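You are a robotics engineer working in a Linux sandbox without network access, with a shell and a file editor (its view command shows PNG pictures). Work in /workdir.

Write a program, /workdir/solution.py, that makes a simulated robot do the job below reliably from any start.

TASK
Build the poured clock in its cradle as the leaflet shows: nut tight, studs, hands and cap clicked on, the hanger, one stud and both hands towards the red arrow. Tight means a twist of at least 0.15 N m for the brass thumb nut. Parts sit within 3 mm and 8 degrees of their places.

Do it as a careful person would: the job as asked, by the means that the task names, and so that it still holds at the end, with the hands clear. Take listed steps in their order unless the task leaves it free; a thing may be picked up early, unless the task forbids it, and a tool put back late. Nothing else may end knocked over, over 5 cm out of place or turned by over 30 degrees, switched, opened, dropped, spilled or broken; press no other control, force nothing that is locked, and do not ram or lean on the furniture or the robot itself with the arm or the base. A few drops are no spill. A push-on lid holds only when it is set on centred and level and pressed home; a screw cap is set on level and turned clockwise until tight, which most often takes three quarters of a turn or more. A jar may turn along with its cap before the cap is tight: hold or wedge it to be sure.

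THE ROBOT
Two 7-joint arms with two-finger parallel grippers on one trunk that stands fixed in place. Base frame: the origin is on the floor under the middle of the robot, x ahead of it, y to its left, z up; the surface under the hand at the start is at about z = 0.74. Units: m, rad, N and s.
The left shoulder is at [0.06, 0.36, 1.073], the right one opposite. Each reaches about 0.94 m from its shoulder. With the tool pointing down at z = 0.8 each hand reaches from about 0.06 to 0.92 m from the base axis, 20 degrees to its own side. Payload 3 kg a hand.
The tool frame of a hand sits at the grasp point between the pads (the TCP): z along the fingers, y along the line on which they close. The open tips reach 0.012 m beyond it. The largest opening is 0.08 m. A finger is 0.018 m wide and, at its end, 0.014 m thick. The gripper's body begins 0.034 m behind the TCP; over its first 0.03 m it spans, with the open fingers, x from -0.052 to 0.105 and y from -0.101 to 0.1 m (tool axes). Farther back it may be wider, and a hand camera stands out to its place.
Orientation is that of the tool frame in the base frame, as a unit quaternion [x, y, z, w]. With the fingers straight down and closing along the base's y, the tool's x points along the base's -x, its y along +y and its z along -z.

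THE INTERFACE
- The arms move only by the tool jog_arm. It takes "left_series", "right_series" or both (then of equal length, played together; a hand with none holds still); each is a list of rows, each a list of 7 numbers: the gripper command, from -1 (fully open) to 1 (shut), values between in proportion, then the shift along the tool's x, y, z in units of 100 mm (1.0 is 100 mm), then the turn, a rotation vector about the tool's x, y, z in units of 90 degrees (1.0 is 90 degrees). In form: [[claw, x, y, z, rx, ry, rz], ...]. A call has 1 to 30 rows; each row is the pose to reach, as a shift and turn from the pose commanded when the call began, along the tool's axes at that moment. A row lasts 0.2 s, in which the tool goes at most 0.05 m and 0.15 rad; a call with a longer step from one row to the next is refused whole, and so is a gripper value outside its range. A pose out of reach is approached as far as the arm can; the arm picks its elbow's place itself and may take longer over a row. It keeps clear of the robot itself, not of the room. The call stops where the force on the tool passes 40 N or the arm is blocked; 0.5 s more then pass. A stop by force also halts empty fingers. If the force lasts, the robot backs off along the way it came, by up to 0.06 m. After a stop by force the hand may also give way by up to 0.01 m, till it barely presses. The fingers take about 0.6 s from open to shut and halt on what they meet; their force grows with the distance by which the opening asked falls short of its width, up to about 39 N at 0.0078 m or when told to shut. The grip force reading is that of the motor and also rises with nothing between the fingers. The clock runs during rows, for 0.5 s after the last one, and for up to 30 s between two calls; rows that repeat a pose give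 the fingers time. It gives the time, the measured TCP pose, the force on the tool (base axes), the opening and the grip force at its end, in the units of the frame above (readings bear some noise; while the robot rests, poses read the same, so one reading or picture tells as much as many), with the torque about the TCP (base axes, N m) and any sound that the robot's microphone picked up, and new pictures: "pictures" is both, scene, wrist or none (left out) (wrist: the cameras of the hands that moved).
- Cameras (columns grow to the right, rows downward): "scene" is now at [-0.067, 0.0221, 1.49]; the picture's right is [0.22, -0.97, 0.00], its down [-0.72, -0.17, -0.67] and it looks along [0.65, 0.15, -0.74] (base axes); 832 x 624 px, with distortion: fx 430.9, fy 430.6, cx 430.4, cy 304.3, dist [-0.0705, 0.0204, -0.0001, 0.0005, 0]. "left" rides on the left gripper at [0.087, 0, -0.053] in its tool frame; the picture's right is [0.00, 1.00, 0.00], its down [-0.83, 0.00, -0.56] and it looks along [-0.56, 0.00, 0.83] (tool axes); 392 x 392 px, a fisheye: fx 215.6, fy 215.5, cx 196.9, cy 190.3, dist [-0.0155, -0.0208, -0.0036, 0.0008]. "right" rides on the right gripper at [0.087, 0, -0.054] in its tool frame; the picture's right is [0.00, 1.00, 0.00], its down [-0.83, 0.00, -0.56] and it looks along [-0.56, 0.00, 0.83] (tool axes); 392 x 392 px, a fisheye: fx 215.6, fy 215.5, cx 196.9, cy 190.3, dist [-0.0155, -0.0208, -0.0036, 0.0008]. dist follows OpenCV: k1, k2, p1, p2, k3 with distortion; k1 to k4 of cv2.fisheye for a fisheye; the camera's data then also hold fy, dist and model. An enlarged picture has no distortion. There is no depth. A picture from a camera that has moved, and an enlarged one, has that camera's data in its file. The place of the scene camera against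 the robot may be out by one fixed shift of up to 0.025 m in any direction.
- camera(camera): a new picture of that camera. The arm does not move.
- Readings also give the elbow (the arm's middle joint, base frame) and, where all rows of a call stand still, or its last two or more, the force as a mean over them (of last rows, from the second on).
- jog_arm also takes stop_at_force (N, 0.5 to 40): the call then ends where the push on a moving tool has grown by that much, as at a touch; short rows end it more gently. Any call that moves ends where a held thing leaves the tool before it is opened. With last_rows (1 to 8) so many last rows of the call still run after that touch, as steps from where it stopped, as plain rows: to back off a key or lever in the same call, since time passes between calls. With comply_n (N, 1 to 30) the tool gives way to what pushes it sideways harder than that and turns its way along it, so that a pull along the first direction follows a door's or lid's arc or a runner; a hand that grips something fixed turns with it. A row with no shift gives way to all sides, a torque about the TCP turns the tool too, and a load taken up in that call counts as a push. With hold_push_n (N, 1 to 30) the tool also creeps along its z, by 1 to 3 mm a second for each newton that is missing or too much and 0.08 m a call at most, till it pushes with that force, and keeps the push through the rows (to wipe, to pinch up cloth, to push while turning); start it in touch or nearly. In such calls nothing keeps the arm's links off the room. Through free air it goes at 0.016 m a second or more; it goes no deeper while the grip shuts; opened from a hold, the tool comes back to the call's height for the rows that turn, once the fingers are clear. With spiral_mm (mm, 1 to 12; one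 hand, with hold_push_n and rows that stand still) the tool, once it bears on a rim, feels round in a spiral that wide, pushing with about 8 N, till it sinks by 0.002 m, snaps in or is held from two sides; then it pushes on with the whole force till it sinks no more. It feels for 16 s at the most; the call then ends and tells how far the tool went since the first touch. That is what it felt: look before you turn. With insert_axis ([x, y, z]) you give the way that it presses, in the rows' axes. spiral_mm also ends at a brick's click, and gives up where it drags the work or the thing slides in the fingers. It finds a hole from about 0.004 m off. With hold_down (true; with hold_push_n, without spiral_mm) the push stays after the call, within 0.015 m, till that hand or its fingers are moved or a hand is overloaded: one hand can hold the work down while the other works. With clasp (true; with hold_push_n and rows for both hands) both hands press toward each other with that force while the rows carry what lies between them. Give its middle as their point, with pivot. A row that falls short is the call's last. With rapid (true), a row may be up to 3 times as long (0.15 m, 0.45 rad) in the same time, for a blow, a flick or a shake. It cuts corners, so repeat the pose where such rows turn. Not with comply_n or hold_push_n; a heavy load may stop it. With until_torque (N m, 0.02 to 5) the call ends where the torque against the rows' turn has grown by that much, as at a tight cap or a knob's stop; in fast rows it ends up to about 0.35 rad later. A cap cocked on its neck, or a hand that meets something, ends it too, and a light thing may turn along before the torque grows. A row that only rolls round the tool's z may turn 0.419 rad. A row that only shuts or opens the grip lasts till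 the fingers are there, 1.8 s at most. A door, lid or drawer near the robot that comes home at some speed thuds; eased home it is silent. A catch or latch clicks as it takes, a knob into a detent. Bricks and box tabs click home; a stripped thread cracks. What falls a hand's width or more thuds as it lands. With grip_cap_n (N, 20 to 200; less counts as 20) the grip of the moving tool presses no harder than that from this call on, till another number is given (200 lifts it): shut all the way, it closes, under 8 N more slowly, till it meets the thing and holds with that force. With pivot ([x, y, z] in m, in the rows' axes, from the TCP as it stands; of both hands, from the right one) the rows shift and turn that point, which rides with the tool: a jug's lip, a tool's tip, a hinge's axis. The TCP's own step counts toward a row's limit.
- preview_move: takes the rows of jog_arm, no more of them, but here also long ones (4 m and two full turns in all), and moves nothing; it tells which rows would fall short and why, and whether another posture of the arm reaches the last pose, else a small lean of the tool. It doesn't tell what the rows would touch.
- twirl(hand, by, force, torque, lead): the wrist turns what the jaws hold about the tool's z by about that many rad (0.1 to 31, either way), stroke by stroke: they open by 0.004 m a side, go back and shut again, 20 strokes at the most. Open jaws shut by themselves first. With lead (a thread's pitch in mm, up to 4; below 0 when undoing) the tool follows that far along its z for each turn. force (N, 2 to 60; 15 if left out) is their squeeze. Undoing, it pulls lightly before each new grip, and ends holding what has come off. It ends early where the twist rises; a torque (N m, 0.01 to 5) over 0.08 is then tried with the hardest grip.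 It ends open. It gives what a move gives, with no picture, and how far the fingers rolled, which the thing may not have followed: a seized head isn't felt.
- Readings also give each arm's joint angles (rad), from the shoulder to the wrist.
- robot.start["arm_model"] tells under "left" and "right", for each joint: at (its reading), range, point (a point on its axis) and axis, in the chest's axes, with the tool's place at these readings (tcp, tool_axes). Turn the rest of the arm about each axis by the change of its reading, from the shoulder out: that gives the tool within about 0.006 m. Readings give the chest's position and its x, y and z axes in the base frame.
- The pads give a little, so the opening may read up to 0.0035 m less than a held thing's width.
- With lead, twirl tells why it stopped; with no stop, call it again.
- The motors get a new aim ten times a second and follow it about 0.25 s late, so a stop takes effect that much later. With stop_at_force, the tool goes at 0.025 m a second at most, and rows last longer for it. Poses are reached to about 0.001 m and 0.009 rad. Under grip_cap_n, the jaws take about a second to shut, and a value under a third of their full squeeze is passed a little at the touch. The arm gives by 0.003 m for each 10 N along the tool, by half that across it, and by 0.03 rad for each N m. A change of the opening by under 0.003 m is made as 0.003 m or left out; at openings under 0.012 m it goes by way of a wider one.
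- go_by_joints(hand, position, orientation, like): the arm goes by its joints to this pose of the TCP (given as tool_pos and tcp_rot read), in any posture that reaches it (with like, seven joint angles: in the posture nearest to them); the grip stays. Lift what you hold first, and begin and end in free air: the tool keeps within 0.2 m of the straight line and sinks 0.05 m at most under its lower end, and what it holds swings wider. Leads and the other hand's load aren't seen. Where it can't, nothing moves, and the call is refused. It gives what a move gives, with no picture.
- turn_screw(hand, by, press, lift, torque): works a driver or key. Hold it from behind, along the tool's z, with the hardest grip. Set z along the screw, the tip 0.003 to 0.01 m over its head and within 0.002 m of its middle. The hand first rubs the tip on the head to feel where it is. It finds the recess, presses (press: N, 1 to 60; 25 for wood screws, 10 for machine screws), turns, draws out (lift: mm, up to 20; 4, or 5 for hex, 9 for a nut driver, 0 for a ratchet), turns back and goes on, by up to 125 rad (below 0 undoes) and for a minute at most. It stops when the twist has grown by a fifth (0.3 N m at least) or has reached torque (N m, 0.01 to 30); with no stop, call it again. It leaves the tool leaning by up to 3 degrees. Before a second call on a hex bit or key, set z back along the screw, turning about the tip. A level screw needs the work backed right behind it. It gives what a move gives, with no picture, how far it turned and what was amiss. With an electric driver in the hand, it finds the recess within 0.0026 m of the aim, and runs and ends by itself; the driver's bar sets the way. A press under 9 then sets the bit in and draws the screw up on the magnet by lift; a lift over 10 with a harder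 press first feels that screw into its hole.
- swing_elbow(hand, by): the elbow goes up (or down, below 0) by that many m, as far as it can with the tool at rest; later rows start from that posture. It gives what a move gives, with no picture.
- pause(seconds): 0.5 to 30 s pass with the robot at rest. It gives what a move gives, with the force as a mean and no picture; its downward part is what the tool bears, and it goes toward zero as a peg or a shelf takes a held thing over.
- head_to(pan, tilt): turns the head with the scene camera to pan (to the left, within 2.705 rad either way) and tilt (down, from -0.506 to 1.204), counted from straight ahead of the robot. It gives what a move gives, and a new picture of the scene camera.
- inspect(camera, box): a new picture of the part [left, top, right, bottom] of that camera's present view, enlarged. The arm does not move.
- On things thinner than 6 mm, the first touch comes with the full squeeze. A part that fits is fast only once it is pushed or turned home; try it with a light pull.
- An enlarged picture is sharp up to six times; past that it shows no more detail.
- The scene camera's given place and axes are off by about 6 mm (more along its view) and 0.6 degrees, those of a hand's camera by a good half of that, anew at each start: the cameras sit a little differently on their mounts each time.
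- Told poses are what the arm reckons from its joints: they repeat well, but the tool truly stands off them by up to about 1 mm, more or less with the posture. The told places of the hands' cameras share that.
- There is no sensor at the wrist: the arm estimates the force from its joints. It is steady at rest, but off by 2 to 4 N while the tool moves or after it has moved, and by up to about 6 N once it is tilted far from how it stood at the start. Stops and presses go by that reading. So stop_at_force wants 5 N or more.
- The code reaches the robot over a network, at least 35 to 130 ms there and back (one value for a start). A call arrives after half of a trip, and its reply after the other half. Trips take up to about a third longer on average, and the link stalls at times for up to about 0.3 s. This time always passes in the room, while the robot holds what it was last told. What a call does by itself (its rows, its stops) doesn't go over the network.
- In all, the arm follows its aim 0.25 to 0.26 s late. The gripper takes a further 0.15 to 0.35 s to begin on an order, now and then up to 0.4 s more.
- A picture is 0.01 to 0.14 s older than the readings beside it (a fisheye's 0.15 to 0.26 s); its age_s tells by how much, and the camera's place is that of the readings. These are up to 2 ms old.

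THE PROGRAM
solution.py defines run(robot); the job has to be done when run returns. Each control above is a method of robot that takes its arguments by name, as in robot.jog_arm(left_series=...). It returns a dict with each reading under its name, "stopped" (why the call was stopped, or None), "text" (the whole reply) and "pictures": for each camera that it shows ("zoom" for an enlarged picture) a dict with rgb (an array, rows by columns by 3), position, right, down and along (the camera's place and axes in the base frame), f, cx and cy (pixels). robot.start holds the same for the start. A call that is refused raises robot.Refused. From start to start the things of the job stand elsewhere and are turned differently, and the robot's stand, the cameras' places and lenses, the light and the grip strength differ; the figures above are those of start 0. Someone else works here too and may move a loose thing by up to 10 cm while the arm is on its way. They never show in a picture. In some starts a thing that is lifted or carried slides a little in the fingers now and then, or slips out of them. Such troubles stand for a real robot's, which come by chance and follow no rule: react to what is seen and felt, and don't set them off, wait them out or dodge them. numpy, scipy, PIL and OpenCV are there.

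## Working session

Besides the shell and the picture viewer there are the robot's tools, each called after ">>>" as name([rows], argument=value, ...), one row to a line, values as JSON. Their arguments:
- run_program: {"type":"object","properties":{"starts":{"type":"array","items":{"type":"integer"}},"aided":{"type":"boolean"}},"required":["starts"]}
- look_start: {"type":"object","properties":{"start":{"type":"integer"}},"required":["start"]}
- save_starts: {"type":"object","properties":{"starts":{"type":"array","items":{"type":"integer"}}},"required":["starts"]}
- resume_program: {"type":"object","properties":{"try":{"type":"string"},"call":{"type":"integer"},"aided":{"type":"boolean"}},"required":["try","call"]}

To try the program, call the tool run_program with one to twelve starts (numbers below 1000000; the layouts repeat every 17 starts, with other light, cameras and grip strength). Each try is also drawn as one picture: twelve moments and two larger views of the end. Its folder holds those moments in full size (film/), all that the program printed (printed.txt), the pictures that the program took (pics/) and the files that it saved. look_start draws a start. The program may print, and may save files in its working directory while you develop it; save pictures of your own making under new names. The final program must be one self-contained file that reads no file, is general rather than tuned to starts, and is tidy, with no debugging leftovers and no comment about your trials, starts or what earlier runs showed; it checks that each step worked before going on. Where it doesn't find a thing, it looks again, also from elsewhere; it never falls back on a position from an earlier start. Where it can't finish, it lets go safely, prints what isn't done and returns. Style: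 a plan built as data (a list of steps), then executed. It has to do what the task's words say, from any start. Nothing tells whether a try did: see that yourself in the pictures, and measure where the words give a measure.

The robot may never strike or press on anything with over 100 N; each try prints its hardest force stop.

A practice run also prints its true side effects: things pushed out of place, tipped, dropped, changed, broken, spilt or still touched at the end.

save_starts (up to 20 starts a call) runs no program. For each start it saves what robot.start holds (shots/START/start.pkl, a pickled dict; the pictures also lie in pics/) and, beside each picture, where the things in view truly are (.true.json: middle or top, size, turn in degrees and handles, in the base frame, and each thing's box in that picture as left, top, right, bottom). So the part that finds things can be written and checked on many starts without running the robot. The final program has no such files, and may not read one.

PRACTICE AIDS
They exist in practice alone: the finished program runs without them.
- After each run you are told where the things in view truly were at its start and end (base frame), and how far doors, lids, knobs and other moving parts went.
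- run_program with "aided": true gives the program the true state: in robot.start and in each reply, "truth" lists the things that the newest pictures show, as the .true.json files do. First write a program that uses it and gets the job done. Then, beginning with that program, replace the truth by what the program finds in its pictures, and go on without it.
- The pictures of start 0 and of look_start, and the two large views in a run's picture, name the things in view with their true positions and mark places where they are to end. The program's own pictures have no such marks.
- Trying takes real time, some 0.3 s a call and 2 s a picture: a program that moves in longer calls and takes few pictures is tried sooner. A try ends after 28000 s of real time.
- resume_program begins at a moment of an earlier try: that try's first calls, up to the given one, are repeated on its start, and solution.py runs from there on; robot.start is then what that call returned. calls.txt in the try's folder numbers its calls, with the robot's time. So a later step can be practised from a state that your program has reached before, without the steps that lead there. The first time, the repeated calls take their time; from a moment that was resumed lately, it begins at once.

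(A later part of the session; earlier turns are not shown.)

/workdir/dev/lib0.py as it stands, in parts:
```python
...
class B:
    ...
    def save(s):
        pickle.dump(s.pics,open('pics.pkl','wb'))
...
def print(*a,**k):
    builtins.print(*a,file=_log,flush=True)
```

View /tmp/m.png

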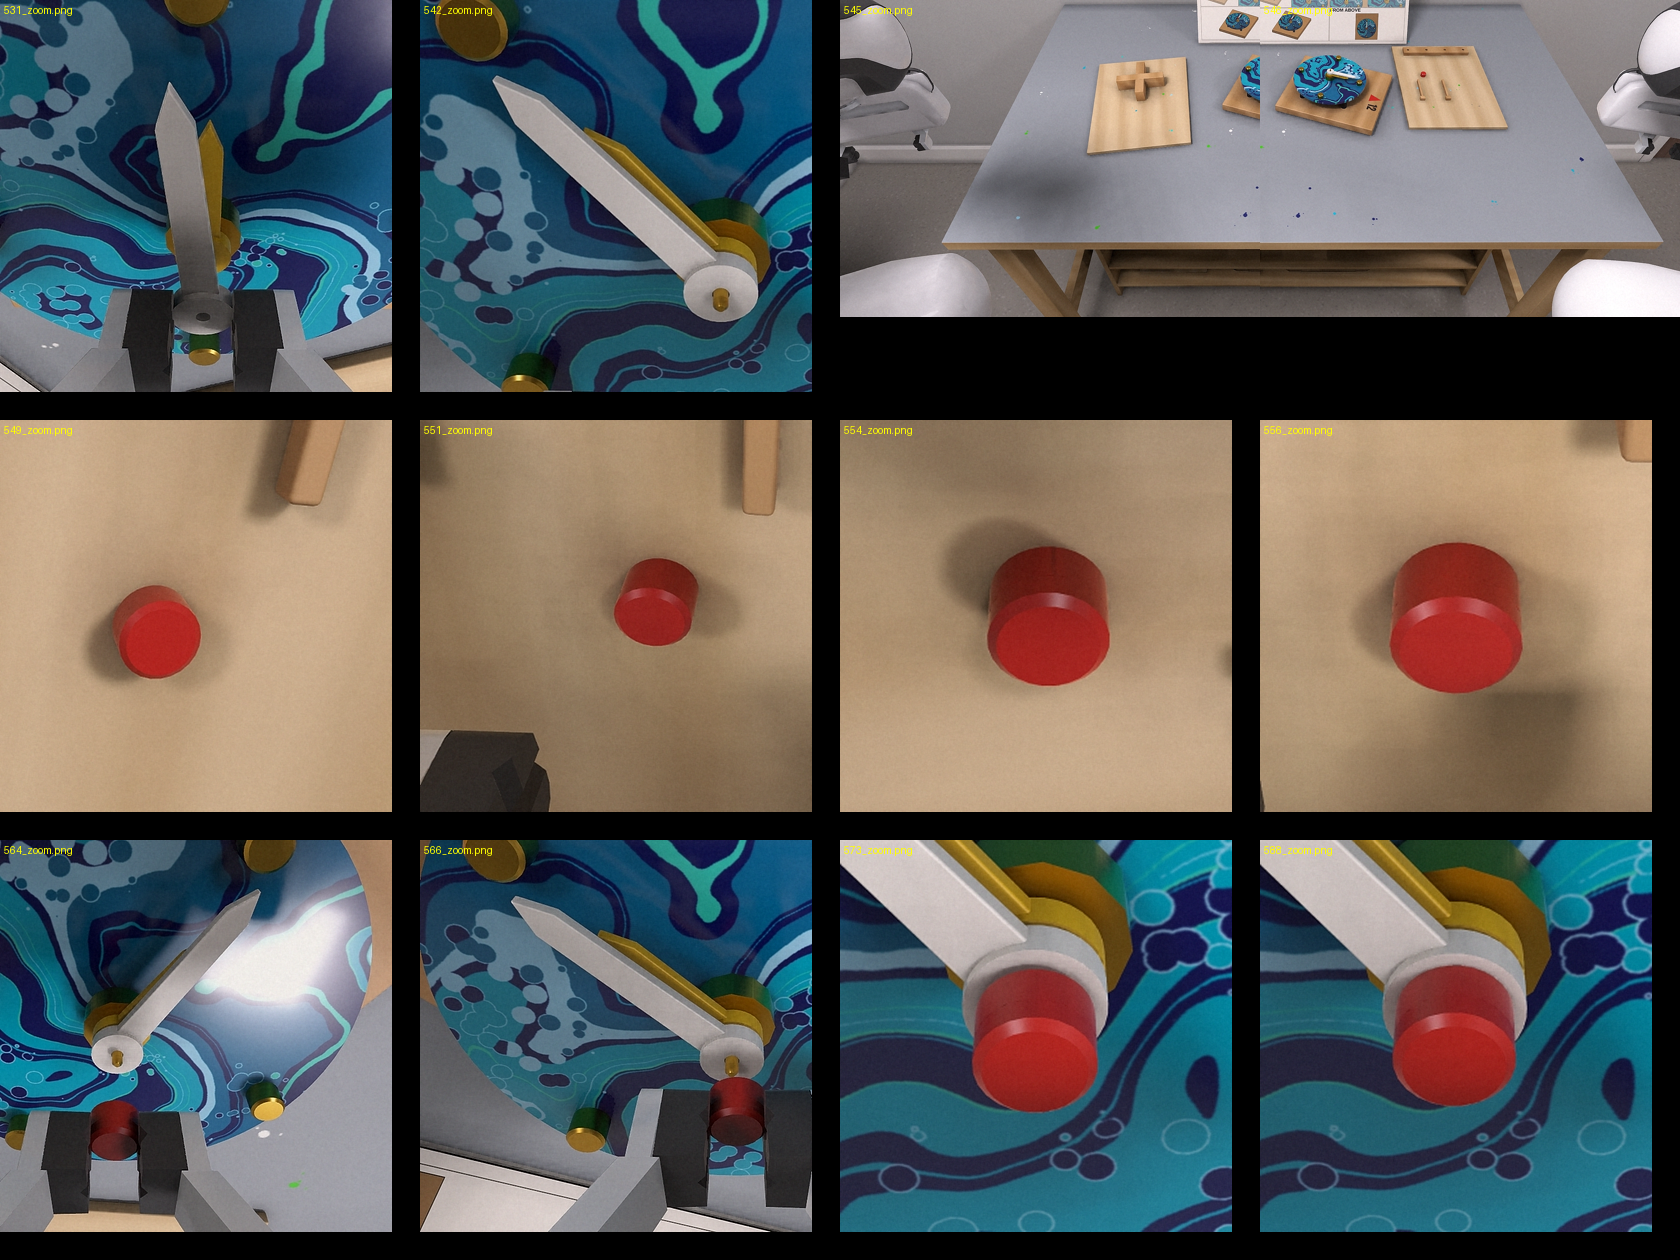

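```bash
cd /workdir; python3 - <<'E'
from PIL import Image
im=Image.open('runs/106_start338/pics/546_zoom.png'); w,h=im.size
im.crop((0,int(h*.08),int(w*.62),int(h*.48))).resize((1400,680),Image.LANCZOS).save('/tmp/m.png')
import numpy as np
# start: cradle yaw, movement yaw, face xy, studs, yellow yaw, white yaw
D={336:(-154,-154,(.688,.094),[(.658,.158),(.623,.064),(.752,.123),(.717,.029)],-153,-154),
337:(79,79,(.743,-.042),[(.755,.028),(.813,-.054),(.673,-.029),(.731,-.111)],79,79),
338:(160,160,(.748,-.066),[(.724,-.132),(.681,-.042),(.772,.001)],158,160),
339:(103,103,(.654,.119),[(.724,.135),(.639,.188),(.67,.05),(.585,.103)],102,103),
340:(82,82,(.714,.154),[(.723,.224),(.784,.144),(.643,.164),(.704,.084)],82,81),
341:(-64,-64,(.632,.146),[(.602,.21),(.663,.082),(.696,.177),(.568,.116)],-63,-63),
342:(-105,-105,(.711,.075),[(.78,.057),(.693,.007),(.729,.144),(.642,.093)],-105,-103),
343:(-90,-90,(.664,0),[(.664,.071),(.593,0),(.664,-.071),(.735,0)],-90,-90),
344:(104,104,(.709,.04),[(.691,.109),(.727,-.028),(.64,.022),(.778,.058)],103,103),
345:(0,0,(.748,-.012),[(.745,-.083),(.819,-.014),(.75,.059),(.677,-.01)],-1,-1),
346:(90,90,(.701,-.068),[(.63,-.069),(.772,-.068),(.702,-.139),(.701,.003)],90,90),
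347:(-114,-113,(.627,.091),[(.654,.156),(.6,.025),(.693,.064),(.561,.118)],-114,-113)}
for s,(c,m,f,st,y,w) in D.items():
    d=np.array(st)-f; a=(np.degrees(np.arctan2(d[:,1],d[:,0]))-c+45)%90-45
    print(s,'mov',m-c,'hands',y-c,w-c,'stud deg %.1f'%a.mean(),'= %.1f mm'%(71*np.radians(abs(a.mean()))),'radius',np.round(1000*np.hypot(*d.T),0))
E
grep -n "snapped" src/d_arm.py src/a_base.py; W=150 dev/lg 105_start472 9 9 | head -60
```

```text
336 mov 0 hands 1 0 stud deg -1.4 = 1.8 mm radius [71. 72. 70. 71.]
337 mov 0 hands 0 0 stud deg 1.0 = 1.3 mm radius [71. 71. 71. 70.]
338 mov 0 hands -2 0 stud deg 0.2 = 0.2 mm radius [70. 71. 71.]
339 mov 0 hands -1 0 stud deg -0.2 = 0.2 mm radius [72. 71. 71. 71.]
340 mov 0 hands 0 -1 stud deg 0.1 = 0.1 mm radius [71. 71. 72. 71.]
341 mov 0 hands 1 1 stud deg -0.5 = 0.6 mm radius [71. 71. 71. 71.]
342 mov 0 hands 0 2 stud deg 0.3 = 0.4 mm radius [71. 70. 71. 71.]
343 mov 0 hands 0 0 stud deg 0.0 = 0.0 mm radius [71. 71. 71. 71.]
344 mov 0 hands -1 -1 stud deg 0.7 = 0.8 mm radius [71. 70. 71. 71.]
345 mov 0 hands -1 -1 stud deg -1.8 = 2.2 mm radius [71. 71. 71. 71.]
346 mov 0 hands 0 0 stud deg 0.4 = 0.5 mm radius [71. 71. 71. 71.]
347 mov 1 hands 0 1 stud deg 1.7 = 2.1 mm radius [70. 71. 71. 71.]
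src/d_arm.py:271:        self.robot, self.readings, self.snapped = robot, robot.start, False
src/d_arm.py:283:            self.snapped = sound == "snap"
=== step 9 at call 623 real 1359s: white hand clicked on, to the arrow
 survey cra:[690 95] fac:[695 93] stu:[717 29],[649 153],[621 58],[745 125] yel:[688 96] whi:[624 -246] cap:[777 -370]
 obs148 fitted<identify s0.94 [621.1 -244.5 757.9] y0.2 t0.7 d[-2.7 2,0.9]
 route 0.4s right cost 1.26 mid [0,0,9.6] pick [621.3 -244.5 769.5] hd 0 ln 1 rl 0 place [686.5 92.1 823,] hd -64 ln 0 rl 0
 obs150 spot<sight s0.91 [621.9 -245.2 756.9] y0.2 t0.8 d[0.8 0.7 -1,]
 obs151 spot<sight s0.93 [622.1 -244.6 757.1] y0.1 t0.6 d[0.2 0.6 0.2]
639 1507s lower<close_on r [621.9 -244.7 776.8] hd 0 ln 0 rl 0 F[-1,1,0] w25.8 
640 1509s lower<close_on r [621.9 -244.5 769.1] hd 0 ln 0 rl 0 F[-2,1,1] w25.8 
 DROP white hand at [662.3 -144.4 842.3] hd 5 ln 0 rl 0
>>> white hand clicked on, to the arrow: the white hand was dropped
 survey cra:[689 95] fac:[695 94] stu:[717 29],[648 153],[621 58],[745 125] yel:[687 96] whi:[642 -197] cap:[776 -370]
 TRUE 
 obs152 fitted<identify s0.51 [688.4 95.7 802.1] y-61.5 t24.5 d[1.9 3.7 -9.3]
 obs154 fitted<identify s0.58 [687.7 95,804.7] y-12.5 t26.2 d[1.2 2.9 -6.8]
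 survey cra:[689 95] fac:[695 94] stu:[717 29],[648 153],[621 58],[745 125] yel:[687 96] whi:[642 -197] cap:[776 -370]
 obs156 fitted<identify s0.89 [647,-198.2 750.4] y1.3 t0.2 d[4.5 -1,-6.6]
 route 0.5s none
 route 1.8s none
 route 7.4s none
 obs158 spot<sight s0.90 [647.7 -196.9 751.1] y1.8 t0.8 d[0.8 1.3 0.7]
 obs159 spot<sight s0.93 [647.5 -197.4 749.5] y1.8 t0.7 d[0.3 0.5 -1.6]
673 1587s lower<close_on r [699.5 -196.2 769.4] hd 0 ln 0 rl 0 F[-1,1,0] w15.1 
674 1589s lower<close_on r [699.7 -196.3 761.4] hd 0 ln 0 rl 0 F[-2,1,-1] w15.1 
678 1597s lower<set_aside r [496.9 36.6 801.8] hd 44 ln 0 rl 0 F[0,0,-1] w6.1 
679 1603s lower<set_aside r [497.4 37.1 758,] hd 44 ln 0 rl 0 F[0,0,0] w6.1 
680 1605s lower<set_aside r [496.4 37.1 752.2] hd 44 ln 0 rl 0 F[1,0,1] w6.1 
 survey cra:[689 95] fac:[695 94] stu:[717 29],[648 153],[621 58],[745 125] yel:[687 96] whi:[455 1] cap:[776 -370]
 obs160 fitted<identify s0.88 [459,1.4 741,] y43.6 t0.6 d[3.9 0.8 -7,]
 route 0.6s left cost 2.46 mid [0,0,11.7] pick [459.1 1.3 753.8] hd 44 ln 0 rl 1 place [686.5 92.1 825.1] hd -64 ln 0 rl 0
 obs162 spot<sight s0.81 [458.7 1.6 740.4] y43.6 t0.5 d[0.2 0.2 0.6]
 obs163 spot<sight s0.95 [458.8 1.5 740.1] y43.6 t0.2 d[0.1 0.1 0.3]
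698 1642s lower<close_on l [458.8 1.6 761.8] hd 44 ln 0 rl 0 F[2,-1,2] w25.6 
699 1644s lower<close_on l [458.9 1.1 753.5] hd 44 ln 0 rl 0 F[0,0,-1] w25.6 
 obs164 see_load<spot s0.75 [0.6 0,14,] y-180.0 t179.9 d[0,0,0.5]
 obs165 spot<sight s0.84 [688.3 93.8 809.4] y-63.9 t0.0 d[1.8 1.7 0.6]
 obs166 see_load<spot s0.85 [0.6 0.1 13.7] y-179.6 t180.0 d[0,0.1 0.2]
 obs167 spot<sight s0.66 [687.8 93.5 809.1] y-63.9 t0.0 d[0.5 0.3 0.3]
707 1661s insert<seat_part l [687.9 93.2 833.5] hd -64 ln 0 rl 0 F[0,0,1] w14.5 
708 1663s lower<insert l [688.1 93,823.6] hd -64 ln 0 rl 0 F[1,2,1] w14.5 
 obs168 spot<glance s0.91 [687.6 93.7 810.2] y-53.7 t1.2 d[0.2 0.2 0.5]
 obs169 fitted<identify s0.92 [688.8 93.5 808.1] y-53.9 t0.4 d[2.3 1.4 -3.3]
>>> white hand clicked on, to the arrow: the white hand is not in its place
 survey cra:[690 95] fac:[695 93] nut:[704 81] stu:[717 29],[649 153],[621 58],[746 125] yel:[705 61] whi:[698 94] cap:[777 -370]
 obs171 fitted<identify s0.93 [688.7 92.2 808,] y-53.6 t0.2 d[2.2 0.2 -3.4]
 obs173 spot<glance s0.91 [687.6 93.3 809.8] y-53.6 t1.2 d[-1.1 1.1 0.9]
 obs174 fitted<identify s0.93 [688.9 92.4 807.8] y-53.7 t0.2 d[2.4 0.4 -3.6]
>>> white hand clicked on, to the arrow: the white hand is not in its place
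 survey cra:[690 95] fac:[695 93] nut:[704 81] stu:[717 29],[621 58],[650 153],[746 125] yel:[705 61] whi:[698 94] cap:[777 -370]
 obs176 fitted<identify s0.94 [688.7 92.8 808,] y-53.8 t0.3 d[2.2 0.7 -3.4]
 obs178 spot<glance s0.92 [687.6 93.4 809.8] y-53.7 t1.2 d[-1.1 0.6 0.9]
 obs179 fitted<identify s0.94 [688.7 92.9 808.4] y-53.7 t0.4 d[2.1 0.9 -3.1]
>>> white hand clicked on, to the arrow: the white hand is not in its place
 survey cra:[690 95] fac:[695 93] nut:[704 81] stu:[717 29],[621 58],[649 153],[746 125] yel:[705 61] whi:[698 94] cap:[777 -370]
 obs181 fitted<identify s0.92 [688.7 93.2 808.3] y-53.9 t0.5 d[2.2 1.1 -3.2]
 obs183 spot<glance s0.81 [687.6 93.5 809.9] y-53.6 t1.4 d[-1.1 0.3 0.8]
 obs184 fitted<identify s0.92 [688.6 93.1 808.1] y-53.8 t0.6 d[2.1 1.1 -3.3]
>>> white hand clicked on, to the arrow: the white hand is not in its place
 survey cra:[690 95] fac:[695 93] nut:[704 81] stu:[717 29],[650 153],[621 58],[746 125] yel:[705 61] whi:[698 94] cap:[777 -370]
 obs186 fitted<identify s0.93 [688.7 92.7 808.2] y-53.7 t0.5 d[2.2 0.6 -3.3]
 obs188 spot<glance s0.90 [687.6 93.4 809.8] y-53.8 t1.2 d[-1.1 0.7 0.9]
```

View /tmp/m.png

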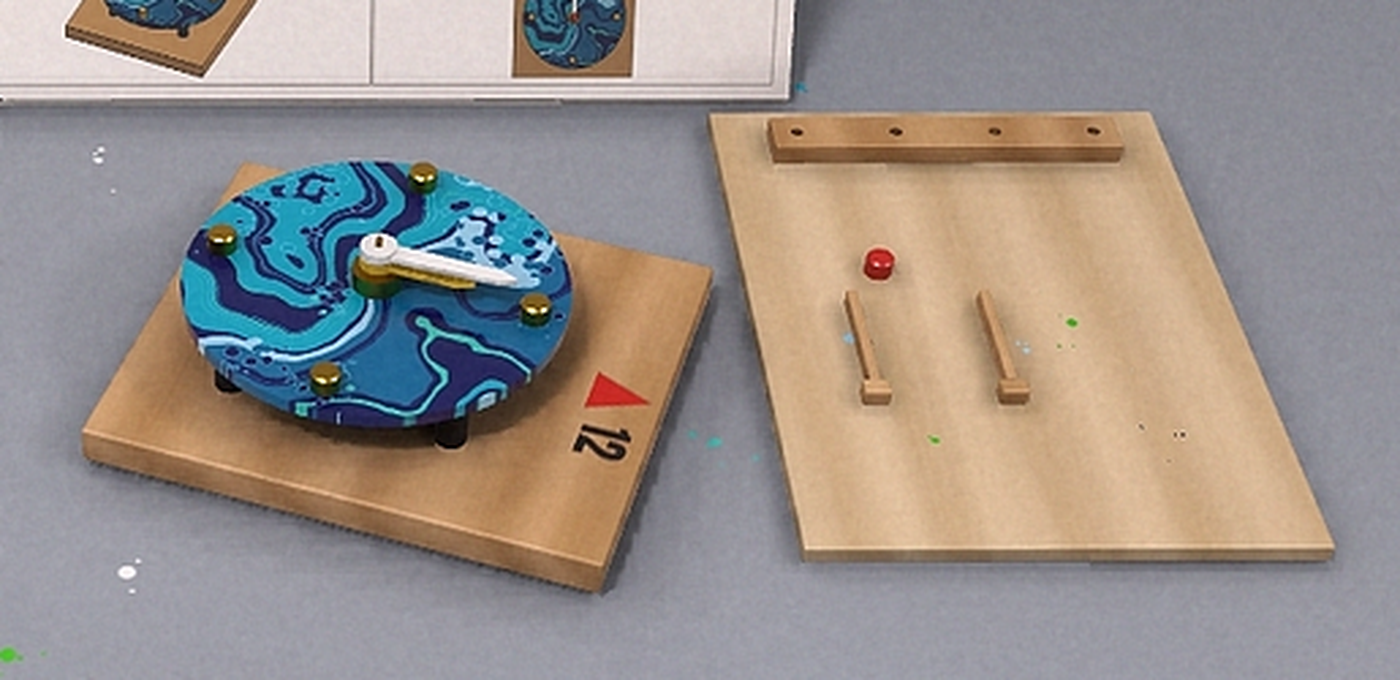

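```bash
cd /workdir; cmp solution.py runs/106_start347/solution.py && echo same; cat runs/106_start*/printed.txt | sed 's/.*: the [a-z ]* \(has slipped\|is not where\)/\1/' | sort | uniq -c; grep -l slipped runs/106_start*/printed.txt | wc -l
```

```text
same
     12 The clock is built.
      9 has slipped out of the fingers
      4 is not where it was seen
      1 nut tight, a stud hole to the arrow: the face has turned away from the arrow
6
```

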